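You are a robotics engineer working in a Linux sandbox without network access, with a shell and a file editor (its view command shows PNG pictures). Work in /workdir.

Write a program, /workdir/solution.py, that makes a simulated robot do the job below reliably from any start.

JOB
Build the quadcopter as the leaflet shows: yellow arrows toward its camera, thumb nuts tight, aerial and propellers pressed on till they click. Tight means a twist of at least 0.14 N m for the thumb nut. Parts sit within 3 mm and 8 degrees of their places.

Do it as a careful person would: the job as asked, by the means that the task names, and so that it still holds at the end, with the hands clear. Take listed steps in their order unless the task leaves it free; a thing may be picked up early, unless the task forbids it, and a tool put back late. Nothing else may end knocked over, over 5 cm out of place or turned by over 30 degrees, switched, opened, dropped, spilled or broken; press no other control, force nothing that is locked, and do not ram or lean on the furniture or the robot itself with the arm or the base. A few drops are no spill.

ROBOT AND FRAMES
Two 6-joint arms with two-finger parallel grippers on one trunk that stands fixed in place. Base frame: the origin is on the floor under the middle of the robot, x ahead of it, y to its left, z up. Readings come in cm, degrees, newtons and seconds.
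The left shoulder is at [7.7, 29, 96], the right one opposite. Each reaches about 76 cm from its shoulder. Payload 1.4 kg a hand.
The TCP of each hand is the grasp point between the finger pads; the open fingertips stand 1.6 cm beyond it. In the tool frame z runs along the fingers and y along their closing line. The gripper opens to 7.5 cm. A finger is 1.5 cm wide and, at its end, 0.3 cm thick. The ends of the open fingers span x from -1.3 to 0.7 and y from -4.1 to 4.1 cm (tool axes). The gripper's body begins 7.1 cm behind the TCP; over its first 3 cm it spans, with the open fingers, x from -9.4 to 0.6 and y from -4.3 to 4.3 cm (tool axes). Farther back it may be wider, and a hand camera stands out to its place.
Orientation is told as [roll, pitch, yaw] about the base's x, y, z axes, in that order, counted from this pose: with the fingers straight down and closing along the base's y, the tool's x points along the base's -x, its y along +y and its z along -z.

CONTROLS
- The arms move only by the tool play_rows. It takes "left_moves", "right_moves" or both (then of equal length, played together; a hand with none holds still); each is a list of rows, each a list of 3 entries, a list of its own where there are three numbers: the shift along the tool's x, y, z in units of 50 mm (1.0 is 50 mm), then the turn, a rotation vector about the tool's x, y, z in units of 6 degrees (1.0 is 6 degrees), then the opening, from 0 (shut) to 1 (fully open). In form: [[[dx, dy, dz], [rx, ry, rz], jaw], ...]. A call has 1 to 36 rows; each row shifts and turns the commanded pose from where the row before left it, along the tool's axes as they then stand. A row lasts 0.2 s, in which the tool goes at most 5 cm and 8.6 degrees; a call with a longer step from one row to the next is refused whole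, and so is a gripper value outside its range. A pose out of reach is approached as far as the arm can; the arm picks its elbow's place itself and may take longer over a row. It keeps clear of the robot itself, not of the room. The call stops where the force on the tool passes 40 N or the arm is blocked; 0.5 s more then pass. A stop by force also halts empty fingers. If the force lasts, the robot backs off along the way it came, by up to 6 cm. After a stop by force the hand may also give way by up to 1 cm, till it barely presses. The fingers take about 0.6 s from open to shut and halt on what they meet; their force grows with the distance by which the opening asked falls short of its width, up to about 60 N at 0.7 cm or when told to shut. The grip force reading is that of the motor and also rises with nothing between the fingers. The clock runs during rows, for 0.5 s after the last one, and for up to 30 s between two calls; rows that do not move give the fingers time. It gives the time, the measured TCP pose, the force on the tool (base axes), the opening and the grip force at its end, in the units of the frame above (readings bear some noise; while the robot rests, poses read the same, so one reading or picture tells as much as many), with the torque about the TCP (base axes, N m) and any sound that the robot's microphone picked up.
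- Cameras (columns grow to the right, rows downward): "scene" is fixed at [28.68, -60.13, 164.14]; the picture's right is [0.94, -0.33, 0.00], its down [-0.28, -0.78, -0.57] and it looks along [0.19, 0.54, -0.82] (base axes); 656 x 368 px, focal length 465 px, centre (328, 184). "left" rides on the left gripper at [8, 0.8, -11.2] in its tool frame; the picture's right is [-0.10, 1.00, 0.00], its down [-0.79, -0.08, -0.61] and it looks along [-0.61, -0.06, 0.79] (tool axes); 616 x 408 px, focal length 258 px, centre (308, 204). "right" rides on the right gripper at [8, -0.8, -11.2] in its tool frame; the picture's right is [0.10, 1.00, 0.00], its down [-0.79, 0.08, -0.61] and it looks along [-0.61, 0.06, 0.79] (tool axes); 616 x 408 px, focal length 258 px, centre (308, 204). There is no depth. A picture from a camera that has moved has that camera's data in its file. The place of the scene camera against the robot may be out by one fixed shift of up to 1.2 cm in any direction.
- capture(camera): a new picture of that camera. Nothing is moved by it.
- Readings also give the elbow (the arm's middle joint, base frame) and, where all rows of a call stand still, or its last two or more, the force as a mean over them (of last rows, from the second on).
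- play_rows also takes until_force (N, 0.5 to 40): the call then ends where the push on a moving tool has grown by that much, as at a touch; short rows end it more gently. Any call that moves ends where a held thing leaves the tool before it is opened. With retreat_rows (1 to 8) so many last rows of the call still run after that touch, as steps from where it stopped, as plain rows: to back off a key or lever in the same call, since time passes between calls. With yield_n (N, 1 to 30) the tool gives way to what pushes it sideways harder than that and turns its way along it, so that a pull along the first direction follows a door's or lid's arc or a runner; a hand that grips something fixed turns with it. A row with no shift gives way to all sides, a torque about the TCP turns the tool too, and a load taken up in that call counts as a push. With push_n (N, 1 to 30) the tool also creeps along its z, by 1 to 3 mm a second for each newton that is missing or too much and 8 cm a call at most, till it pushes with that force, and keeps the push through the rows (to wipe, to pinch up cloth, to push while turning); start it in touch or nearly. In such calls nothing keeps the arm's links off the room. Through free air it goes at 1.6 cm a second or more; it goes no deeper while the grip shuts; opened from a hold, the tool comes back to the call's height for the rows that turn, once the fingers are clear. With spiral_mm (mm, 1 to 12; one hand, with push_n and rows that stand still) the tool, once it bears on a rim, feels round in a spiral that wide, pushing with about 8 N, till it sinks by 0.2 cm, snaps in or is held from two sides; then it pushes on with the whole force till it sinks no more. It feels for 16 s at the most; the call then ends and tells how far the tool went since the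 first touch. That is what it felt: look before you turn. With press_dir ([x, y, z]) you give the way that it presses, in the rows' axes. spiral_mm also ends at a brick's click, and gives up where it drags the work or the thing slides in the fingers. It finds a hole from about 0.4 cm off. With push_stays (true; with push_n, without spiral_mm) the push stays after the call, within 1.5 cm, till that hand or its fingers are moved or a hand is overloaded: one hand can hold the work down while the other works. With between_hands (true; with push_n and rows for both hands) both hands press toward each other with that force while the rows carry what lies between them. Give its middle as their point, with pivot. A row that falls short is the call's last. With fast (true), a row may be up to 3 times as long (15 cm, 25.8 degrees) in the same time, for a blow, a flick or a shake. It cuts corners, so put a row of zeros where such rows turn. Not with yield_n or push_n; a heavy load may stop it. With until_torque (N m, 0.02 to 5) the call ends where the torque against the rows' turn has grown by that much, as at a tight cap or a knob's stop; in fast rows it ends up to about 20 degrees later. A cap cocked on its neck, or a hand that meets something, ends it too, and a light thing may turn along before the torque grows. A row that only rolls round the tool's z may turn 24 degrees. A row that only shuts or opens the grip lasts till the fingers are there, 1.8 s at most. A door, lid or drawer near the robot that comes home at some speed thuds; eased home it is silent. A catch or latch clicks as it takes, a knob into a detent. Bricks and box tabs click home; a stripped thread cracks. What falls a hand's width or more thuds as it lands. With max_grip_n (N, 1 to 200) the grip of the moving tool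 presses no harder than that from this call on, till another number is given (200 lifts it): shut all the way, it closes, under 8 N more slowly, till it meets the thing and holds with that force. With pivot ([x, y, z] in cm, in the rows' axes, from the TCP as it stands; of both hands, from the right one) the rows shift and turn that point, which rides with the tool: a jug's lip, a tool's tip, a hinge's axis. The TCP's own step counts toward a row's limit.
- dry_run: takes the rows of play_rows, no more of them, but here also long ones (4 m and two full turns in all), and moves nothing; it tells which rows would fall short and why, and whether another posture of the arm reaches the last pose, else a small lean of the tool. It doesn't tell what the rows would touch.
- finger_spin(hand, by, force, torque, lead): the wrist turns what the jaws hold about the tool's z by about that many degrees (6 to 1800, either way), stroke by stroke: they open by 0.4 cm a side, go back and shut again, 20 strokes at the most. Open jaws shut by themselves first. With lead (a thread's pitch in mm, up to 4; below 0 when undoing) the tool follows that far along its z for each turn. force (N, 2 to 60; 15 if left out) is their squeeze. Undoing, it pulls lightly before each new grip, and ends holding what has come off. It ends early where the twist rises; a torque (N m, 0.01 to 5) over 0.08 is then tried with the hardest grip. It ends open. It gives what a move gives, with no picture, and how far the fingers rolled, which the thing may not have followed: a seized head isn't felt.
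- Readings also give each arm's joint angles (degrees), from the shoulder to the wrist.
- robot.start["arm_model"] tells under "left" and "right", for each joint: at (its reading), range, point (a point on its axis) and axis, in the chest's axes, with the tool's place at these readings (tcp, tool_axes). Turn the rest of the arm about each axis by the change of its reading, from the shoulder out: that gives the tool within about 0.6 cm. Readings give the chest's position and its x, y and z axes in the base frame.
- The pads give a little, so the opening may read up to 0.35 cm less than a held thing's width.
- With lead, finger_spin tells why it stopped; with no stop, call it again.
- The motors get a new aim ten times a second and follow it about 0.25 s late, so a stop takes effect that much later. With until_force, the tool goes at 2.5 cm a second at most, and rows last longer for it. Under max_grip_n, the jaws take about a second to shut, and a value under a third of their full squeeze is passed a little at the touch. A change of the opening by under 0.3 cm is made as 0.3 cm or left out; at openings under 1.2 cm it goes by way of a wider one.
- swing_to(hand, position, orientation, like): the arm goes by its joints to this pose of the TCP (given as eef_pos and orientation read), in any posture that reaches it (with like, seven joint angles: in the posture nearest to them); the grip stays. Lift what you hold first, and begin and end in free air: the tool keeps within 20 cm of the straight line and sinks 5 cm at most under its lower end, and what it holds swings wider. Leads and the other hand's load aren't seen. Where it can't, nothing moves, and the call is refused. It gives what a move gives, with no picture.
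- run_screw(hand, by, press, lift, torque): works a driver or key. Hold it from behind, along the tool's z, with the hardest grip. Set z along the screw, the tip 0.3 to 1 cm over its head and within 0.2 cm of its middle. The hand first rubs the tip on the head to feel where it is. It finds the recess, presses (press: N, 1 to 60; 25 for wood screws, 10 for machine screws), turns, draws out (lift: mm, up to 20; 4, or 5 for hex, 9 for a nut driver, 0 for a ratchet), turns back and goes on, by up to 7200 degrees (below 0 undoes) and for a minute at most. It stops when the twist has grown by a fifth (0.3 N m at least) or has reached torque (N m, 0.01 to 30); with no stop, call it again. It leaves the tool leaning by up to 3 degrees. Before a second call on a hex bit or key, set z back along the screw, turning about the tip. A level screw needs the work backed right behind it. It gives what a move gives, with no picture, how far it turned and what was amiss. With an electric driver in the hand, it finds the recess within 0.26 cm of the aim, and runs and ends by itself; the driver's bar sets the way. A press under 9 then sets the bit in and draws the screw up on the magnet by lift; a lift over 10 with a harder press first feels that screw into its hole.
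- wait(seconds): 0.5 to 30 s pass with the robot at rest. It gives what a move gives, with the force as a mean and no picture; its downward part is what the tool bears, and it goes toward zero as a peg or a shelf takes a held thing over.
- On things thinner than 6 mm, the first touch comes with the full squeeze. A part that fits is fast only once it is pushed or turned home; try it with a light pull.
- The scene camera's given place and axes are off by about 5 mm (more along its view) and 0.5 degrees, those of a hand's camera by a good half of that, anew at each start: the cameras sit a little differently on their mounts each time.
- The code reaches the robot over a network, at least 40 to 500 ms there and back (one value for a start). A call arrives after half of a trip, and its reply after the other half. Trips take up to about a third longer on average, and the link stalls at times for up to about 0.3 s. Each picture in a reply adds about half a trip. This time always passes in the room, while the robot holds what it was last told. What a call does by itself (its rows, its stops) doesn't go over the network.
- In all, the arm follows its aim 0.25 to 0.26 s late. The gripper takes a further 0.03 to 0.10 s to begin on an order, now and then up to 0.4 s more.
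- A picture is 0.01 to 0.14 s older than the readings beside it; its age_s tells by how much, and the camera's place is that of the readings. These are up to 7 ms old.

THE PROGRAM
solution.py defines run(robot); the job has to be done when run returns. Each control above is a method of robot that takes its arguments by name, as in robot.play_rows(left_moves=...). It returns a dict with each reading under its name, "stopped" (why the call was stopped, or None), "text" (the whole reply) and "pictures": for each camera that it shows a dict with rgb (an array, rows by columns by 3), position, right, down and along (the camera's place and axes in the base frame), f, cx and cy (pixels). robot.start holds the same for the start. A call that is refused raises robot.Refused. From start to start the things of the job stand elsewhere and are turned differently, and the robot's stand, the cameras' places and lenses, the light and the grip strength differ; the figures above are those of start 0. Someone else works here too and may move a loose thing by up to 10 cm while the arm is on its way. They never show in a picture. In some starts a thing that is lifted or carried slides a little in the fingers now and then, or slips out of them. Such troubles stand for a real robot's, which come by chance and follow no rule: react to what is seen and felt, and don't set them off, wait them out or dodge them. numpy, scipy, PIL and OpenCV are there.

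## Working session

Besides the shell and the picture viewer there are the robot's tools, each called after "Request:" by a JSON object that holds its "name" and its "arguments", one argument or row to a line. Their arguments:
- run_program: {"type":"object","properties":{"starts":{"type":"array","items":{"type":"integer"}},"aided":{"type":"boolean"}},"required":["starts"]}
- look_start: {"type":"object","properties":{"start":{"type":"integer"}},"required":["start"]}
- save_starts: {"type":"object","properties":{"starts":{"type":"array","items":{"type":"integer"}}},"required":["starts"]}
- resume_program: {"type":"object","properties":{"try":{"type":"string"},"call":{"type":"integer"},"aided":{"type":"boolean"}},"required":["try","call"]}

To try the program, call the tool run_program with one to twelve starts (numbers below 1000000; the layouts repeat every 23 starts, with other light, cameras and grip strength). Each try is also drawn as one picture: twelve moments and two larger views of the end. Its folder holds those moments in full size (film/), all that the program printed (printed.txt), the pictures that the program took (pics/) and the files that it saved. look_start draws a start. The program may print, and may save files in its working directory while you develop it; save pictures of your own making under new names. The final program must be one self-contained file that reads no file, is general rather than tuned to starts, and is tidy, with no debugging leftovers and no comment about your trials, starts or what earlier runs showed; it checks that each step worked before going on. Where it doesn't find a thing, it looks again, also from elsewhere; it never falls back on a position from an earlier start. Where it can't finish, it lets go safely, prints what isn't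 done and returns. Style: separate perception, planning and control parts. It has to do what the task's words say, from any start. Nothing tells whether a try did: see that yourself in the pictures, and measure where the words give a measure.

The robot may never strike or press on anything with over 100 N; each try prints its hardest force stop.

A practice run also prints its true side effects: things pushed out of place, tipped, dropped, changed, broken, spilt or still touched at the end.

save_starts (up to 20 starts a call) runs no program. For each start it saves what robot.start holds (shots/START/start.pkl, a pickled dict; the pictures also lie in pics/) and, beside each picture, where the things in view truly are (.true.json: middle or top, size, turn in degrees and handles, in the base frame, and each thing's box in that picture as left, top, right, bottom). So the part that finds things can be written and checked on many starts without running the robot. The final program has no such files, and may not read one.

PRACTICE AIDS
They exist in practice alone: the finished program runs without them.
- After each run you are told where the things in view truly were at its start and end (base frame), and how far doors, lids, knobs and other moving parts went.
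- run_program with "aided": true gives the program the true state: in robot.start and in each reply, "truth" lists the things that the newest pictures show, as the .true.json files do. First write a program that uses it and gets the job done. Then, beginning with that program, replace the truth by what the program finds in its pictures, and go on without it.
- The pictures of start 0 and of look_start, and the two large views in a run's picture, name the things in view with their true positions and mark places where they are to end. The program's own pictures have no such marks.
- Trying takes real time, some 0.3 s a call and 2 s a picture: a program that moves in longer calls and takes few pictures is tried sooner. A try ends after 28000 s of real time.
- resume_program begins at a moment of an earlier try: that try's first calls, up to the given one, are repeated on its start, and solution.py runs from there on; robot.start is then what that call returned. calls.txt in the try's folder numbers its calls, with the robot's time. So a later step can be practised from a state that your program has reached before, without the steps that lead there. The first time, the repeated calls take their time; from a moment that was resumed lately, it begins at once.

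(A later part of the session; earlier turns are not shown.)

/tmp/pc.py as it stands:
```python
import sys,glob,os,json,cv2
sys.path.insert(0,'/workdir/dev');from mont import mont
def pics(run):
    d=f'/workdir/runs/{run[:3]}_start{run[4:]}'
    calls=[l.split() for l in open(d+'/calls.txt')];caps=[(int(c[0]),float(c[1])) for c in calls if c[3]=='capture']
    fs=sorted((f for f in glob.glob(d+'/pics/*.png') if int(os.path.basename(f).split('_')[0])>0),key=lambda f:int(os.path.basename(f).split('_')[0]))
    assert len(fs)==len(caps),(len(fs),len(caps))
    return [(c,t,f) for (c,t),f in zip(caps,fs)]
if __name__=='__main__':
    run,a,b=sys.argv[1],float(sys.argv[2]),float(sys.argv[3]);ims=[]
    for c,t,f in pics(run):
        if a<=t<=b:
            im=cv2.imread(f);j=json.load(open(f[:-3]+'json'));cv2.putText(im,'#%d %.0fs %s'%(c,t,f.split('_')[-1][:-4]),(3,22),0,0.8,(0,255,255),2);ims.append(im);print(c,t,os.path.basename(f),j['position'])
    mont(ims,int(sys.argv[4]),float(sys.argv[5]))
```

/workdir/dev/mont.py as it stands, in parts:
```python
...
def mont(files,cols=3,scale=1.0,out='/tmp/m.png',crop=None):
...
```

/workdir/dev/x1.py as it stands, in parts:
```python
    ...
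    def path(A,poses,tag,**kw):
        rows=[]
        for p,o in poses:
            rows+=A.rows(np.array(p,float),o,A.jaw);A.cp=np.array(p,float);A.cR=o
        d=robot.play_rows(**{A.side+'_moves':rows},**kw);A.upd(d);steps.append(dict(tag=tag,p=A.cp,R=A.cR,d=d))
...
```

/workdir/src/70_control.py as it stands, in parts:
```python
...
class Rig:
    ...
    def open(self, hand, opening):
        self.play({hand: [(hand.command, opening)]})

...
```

View /tmp/m.png

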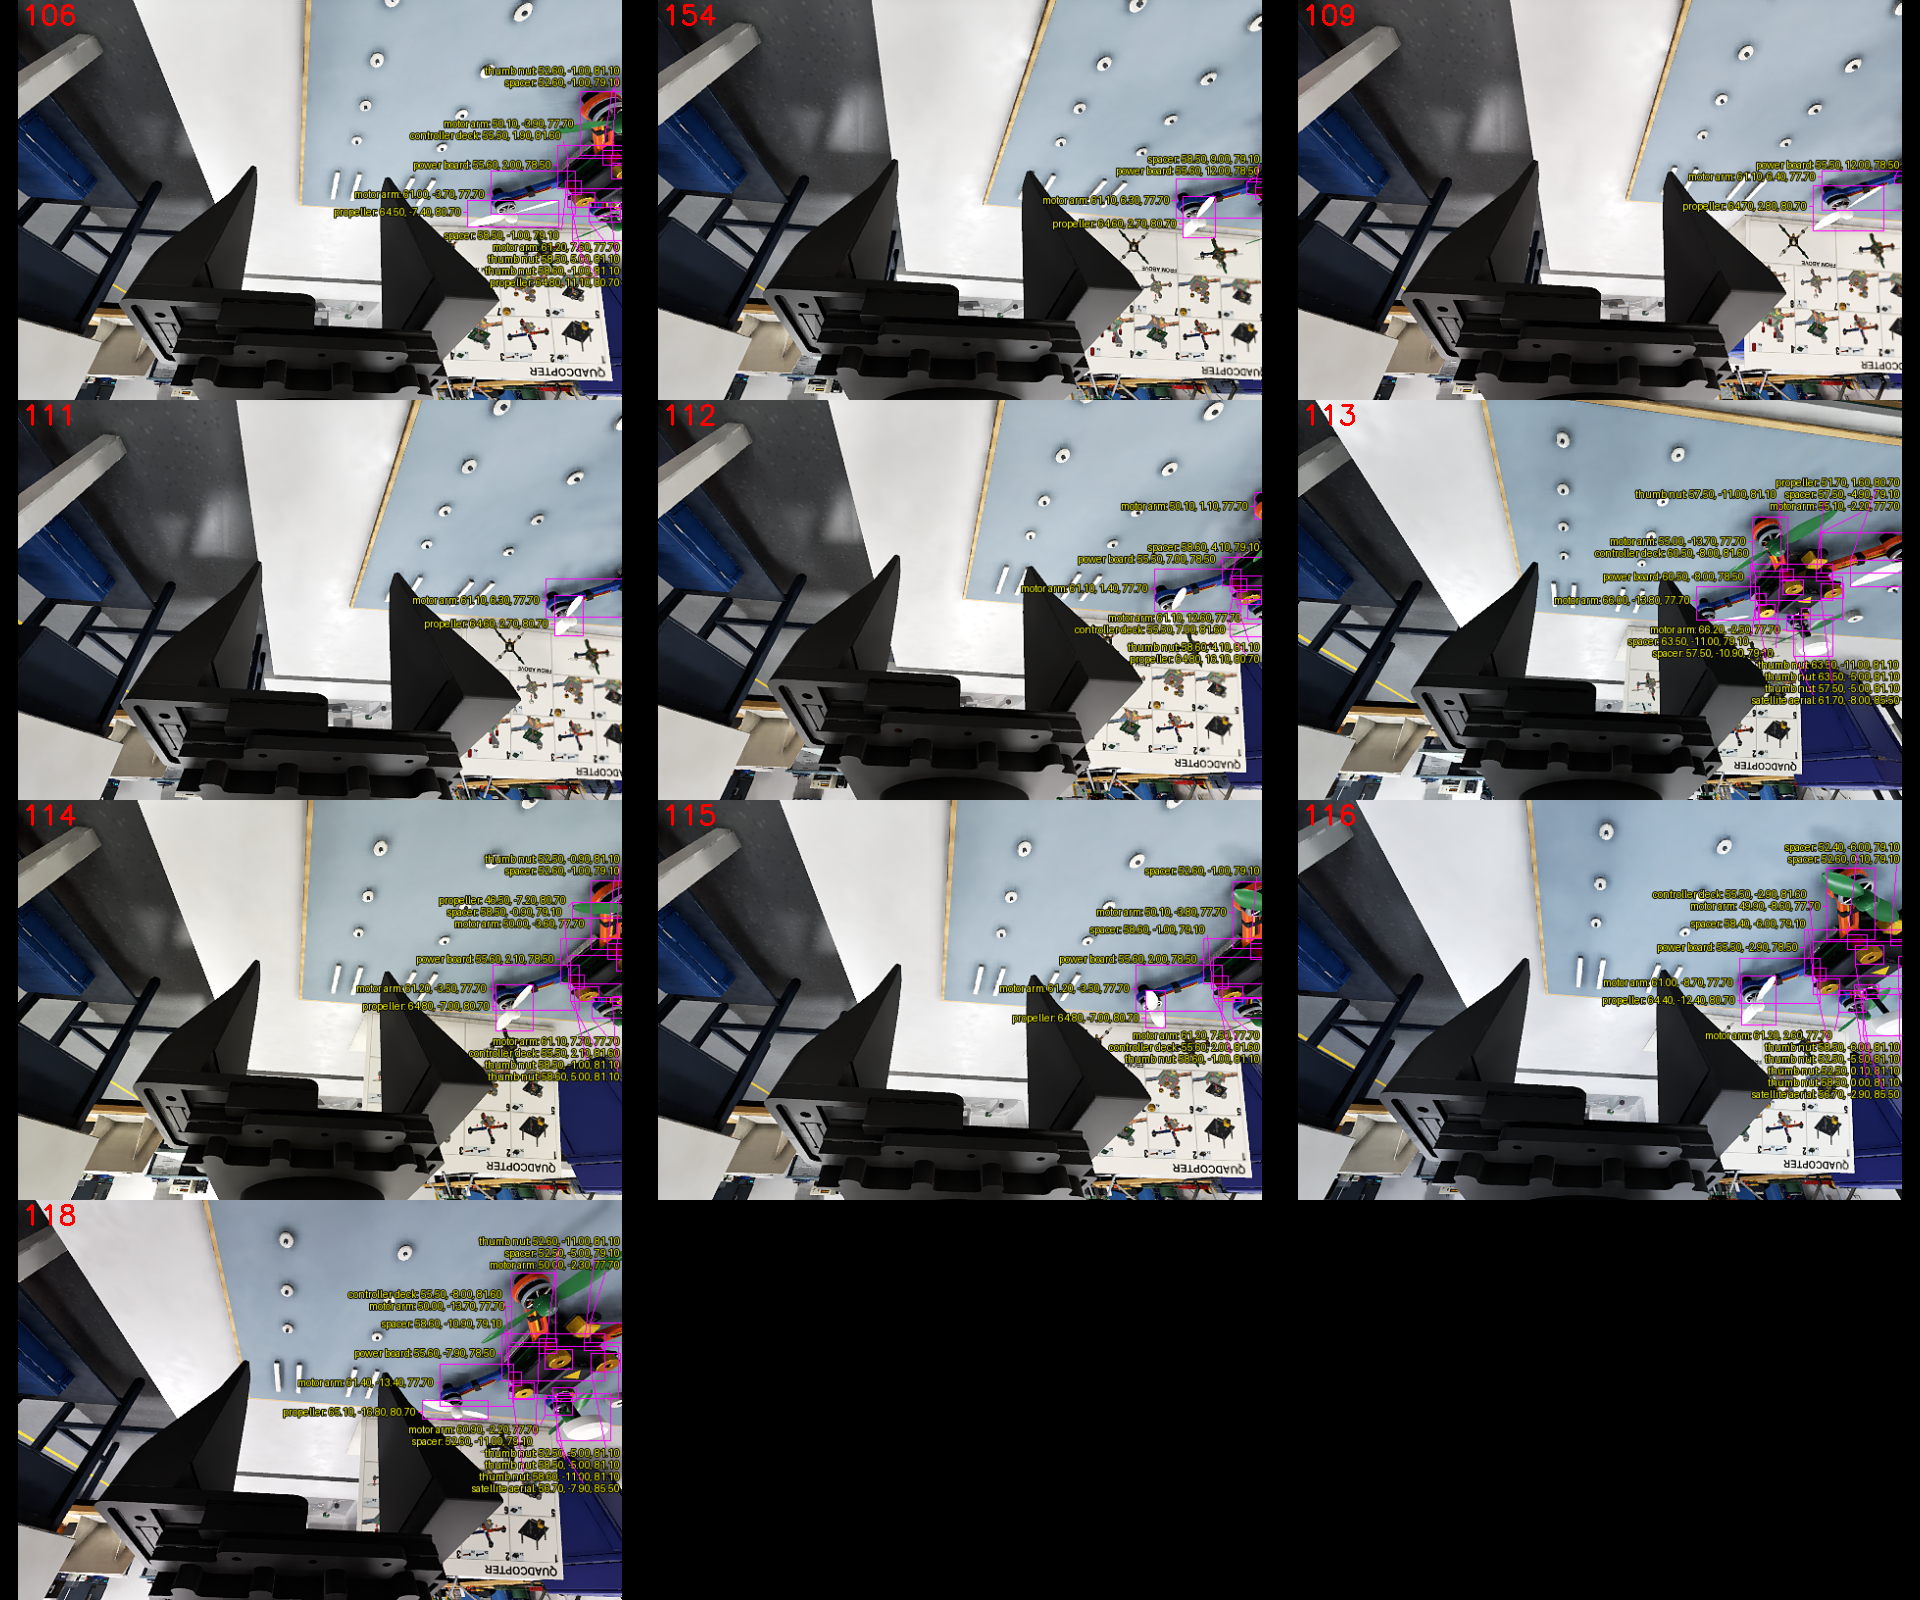

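```bash
cd /workdir; cat > /tmp/ev.py <<'EOF'
import re,sys,cv2
sys.path.insert(0,'/tmp');from pc import pics,mont
ims=[]
for s in (109,154):
    for c,t,f in pics(f'027_{s}')[-6:]:
        im=cv2.imread(f);cv2.putText(im,'%d #%d %.0fs'%(s,c,t),(3,24),0,0.9,(0,0,255),2);ims.append(im)
mont(ims,4,0.7)
ims=[]
for s in (106,154,109,111,112,113,114,115,116,118):
    calls=[l.split() for l in open(f'/workdir/runs/027_start{s}/calls.txt')];seq=''.join(c[3][0] for c in calls);P=pics(f'027_{s}')
    ev=[]
    for m in re.finditer(r'(?<=c)([ps]+)cc(?:pcc){2,}',seq):
        i=m.start();ev.append('%.0fs:%d+%d'%(float(calls[i][1]),len(m.group(1)),m.group(0).count('cc')))
        if len(m.group(1))>=4 and float(calls[i][1])>40:
            before=[p for p in P if p[0]<=i][-1];im=cv2.imread(before[2]);cv2.putText(im,'%d %.0fs n%d'%(s,before[1],len(m.group(1))),(3,28),0,1.1,(0,0,255),2);ims.append(im)
    print(s,seq.count('s'),' '.join(ev))
mont(ims,5,0.55,'/tmp/m2.png')
EOF
python3 /tmp/ev.py
```

```text
106 1 7s:1+11 351s:3+3 396s:3+3 637s:3+5 724s:3+3 1733s:1+15
154 0 6s:1+11 76s:5+3 173s:2+15 343s:5+3 419s:5+5 643s:5+3 799s:3+3 875s:3+3 1025s:3+3 1072s:3+3 1920s:1+3 2137s:7+3
109 0 7s:1+11 286s:3+3 340s:3+3 491s:3+3 668s:1+5 748s:3+3 1638s:2+13 1746s:2+4 1951s:1+3 1974s:1+3
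111 1 6s:1+11 287s:3+3 428s:3+3 494s:3+3 1217s:1+5 1254s:1+3 1615s:1+3
112 1 7s:1+11 322s:3+3 372s:3+3 623s:1+4 768s:3+3 822s:3+3 1744s:1+3
113 0 8s:1+11 102s:1+3 505s:3+3 734s:3+3 768s:1+3 828s:3+3
114 1 6s:1+11 330s:3+3 372s:3+3 515s:3+3 557s:1+3 606s:3+3 1496s:1+3 1518s:7+3 1576s:5+5
115 0 8s:1+11 160s:1+3 496s:3+3 675s:3+3 733s:3+3
116 2 6s:1+11 336s:3+3 397s:3+3 540s:3+3 644s:3+3 1265s:1+3 1363s:7+3 1529s:1+3
118 1 6s:1+11 294s:1+3 319s:7+3 404s:3+3 444s:3+3 593s:3+3 643s:3+3 1522s:5+5
```

View /tmp/m.png

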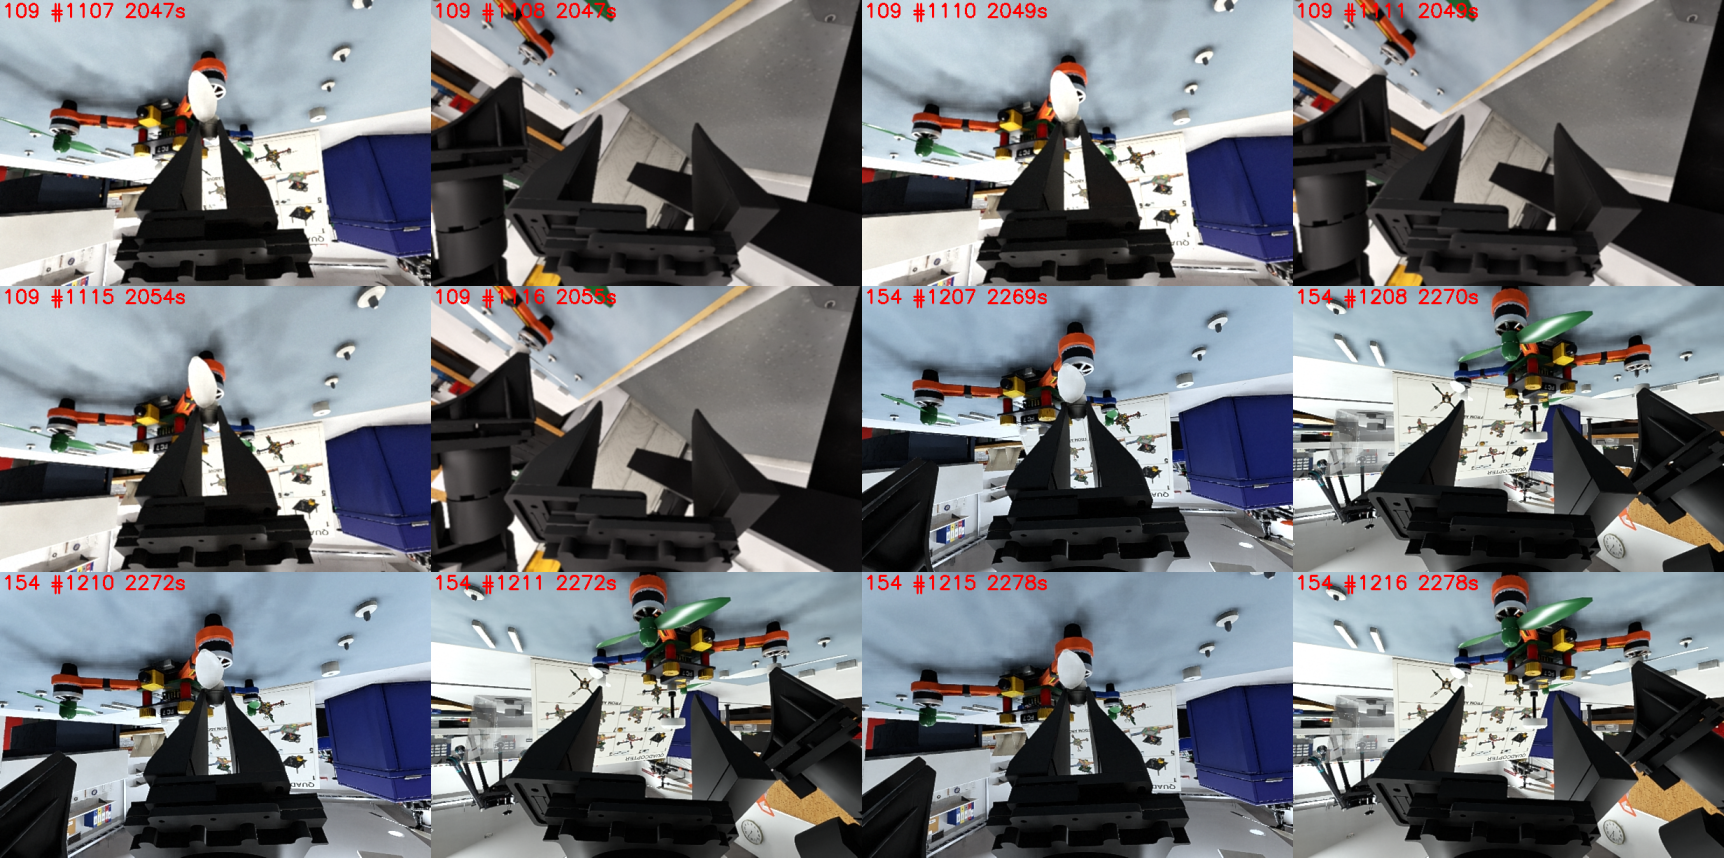

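View /tmp/m2.png

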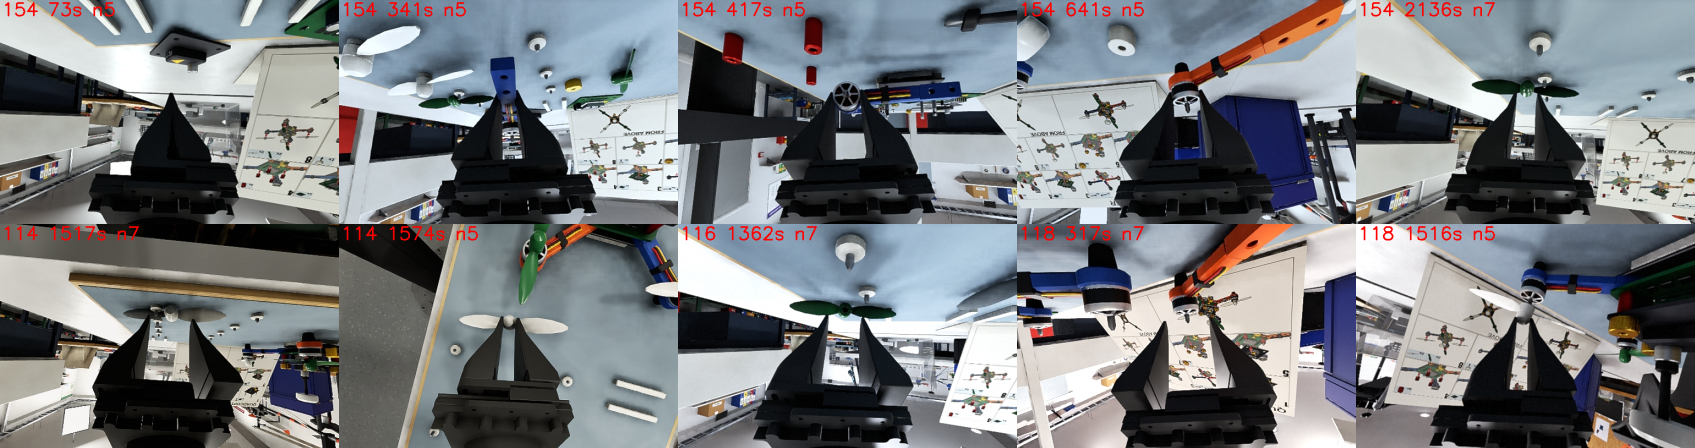

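```bash
cd /workdir; python3 /tmp/pc.py 027_109 1972 2012 4 0.7 | wc -l; cmp solution.py hist/final_027.py && echo unchanged
```

```text
9
unchanged
```

View /tmp/m.png

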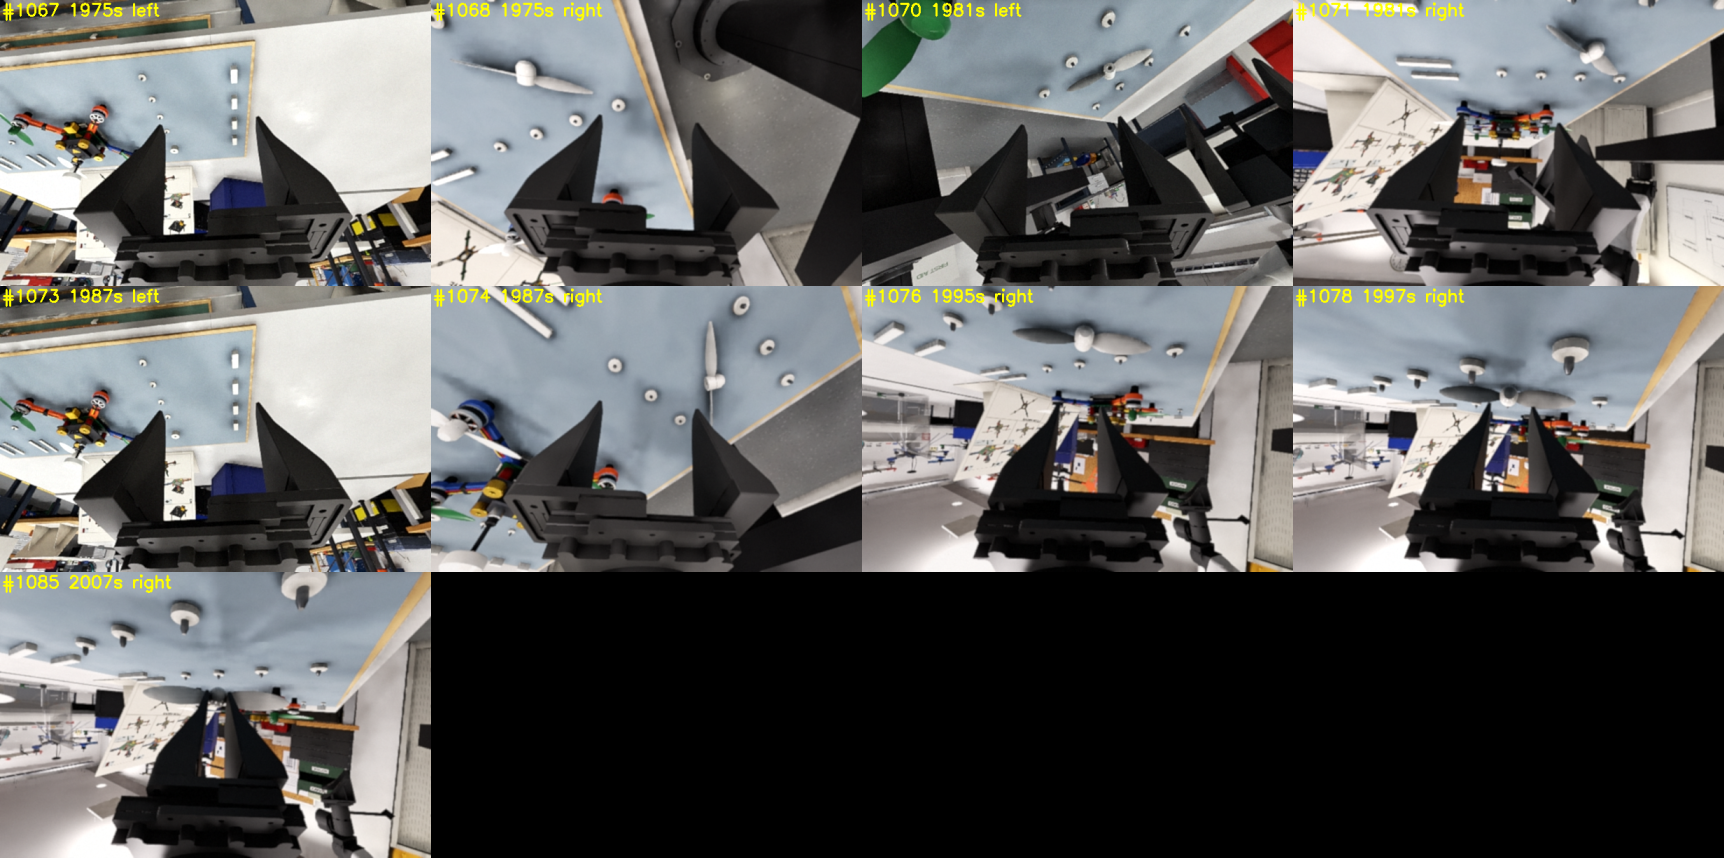

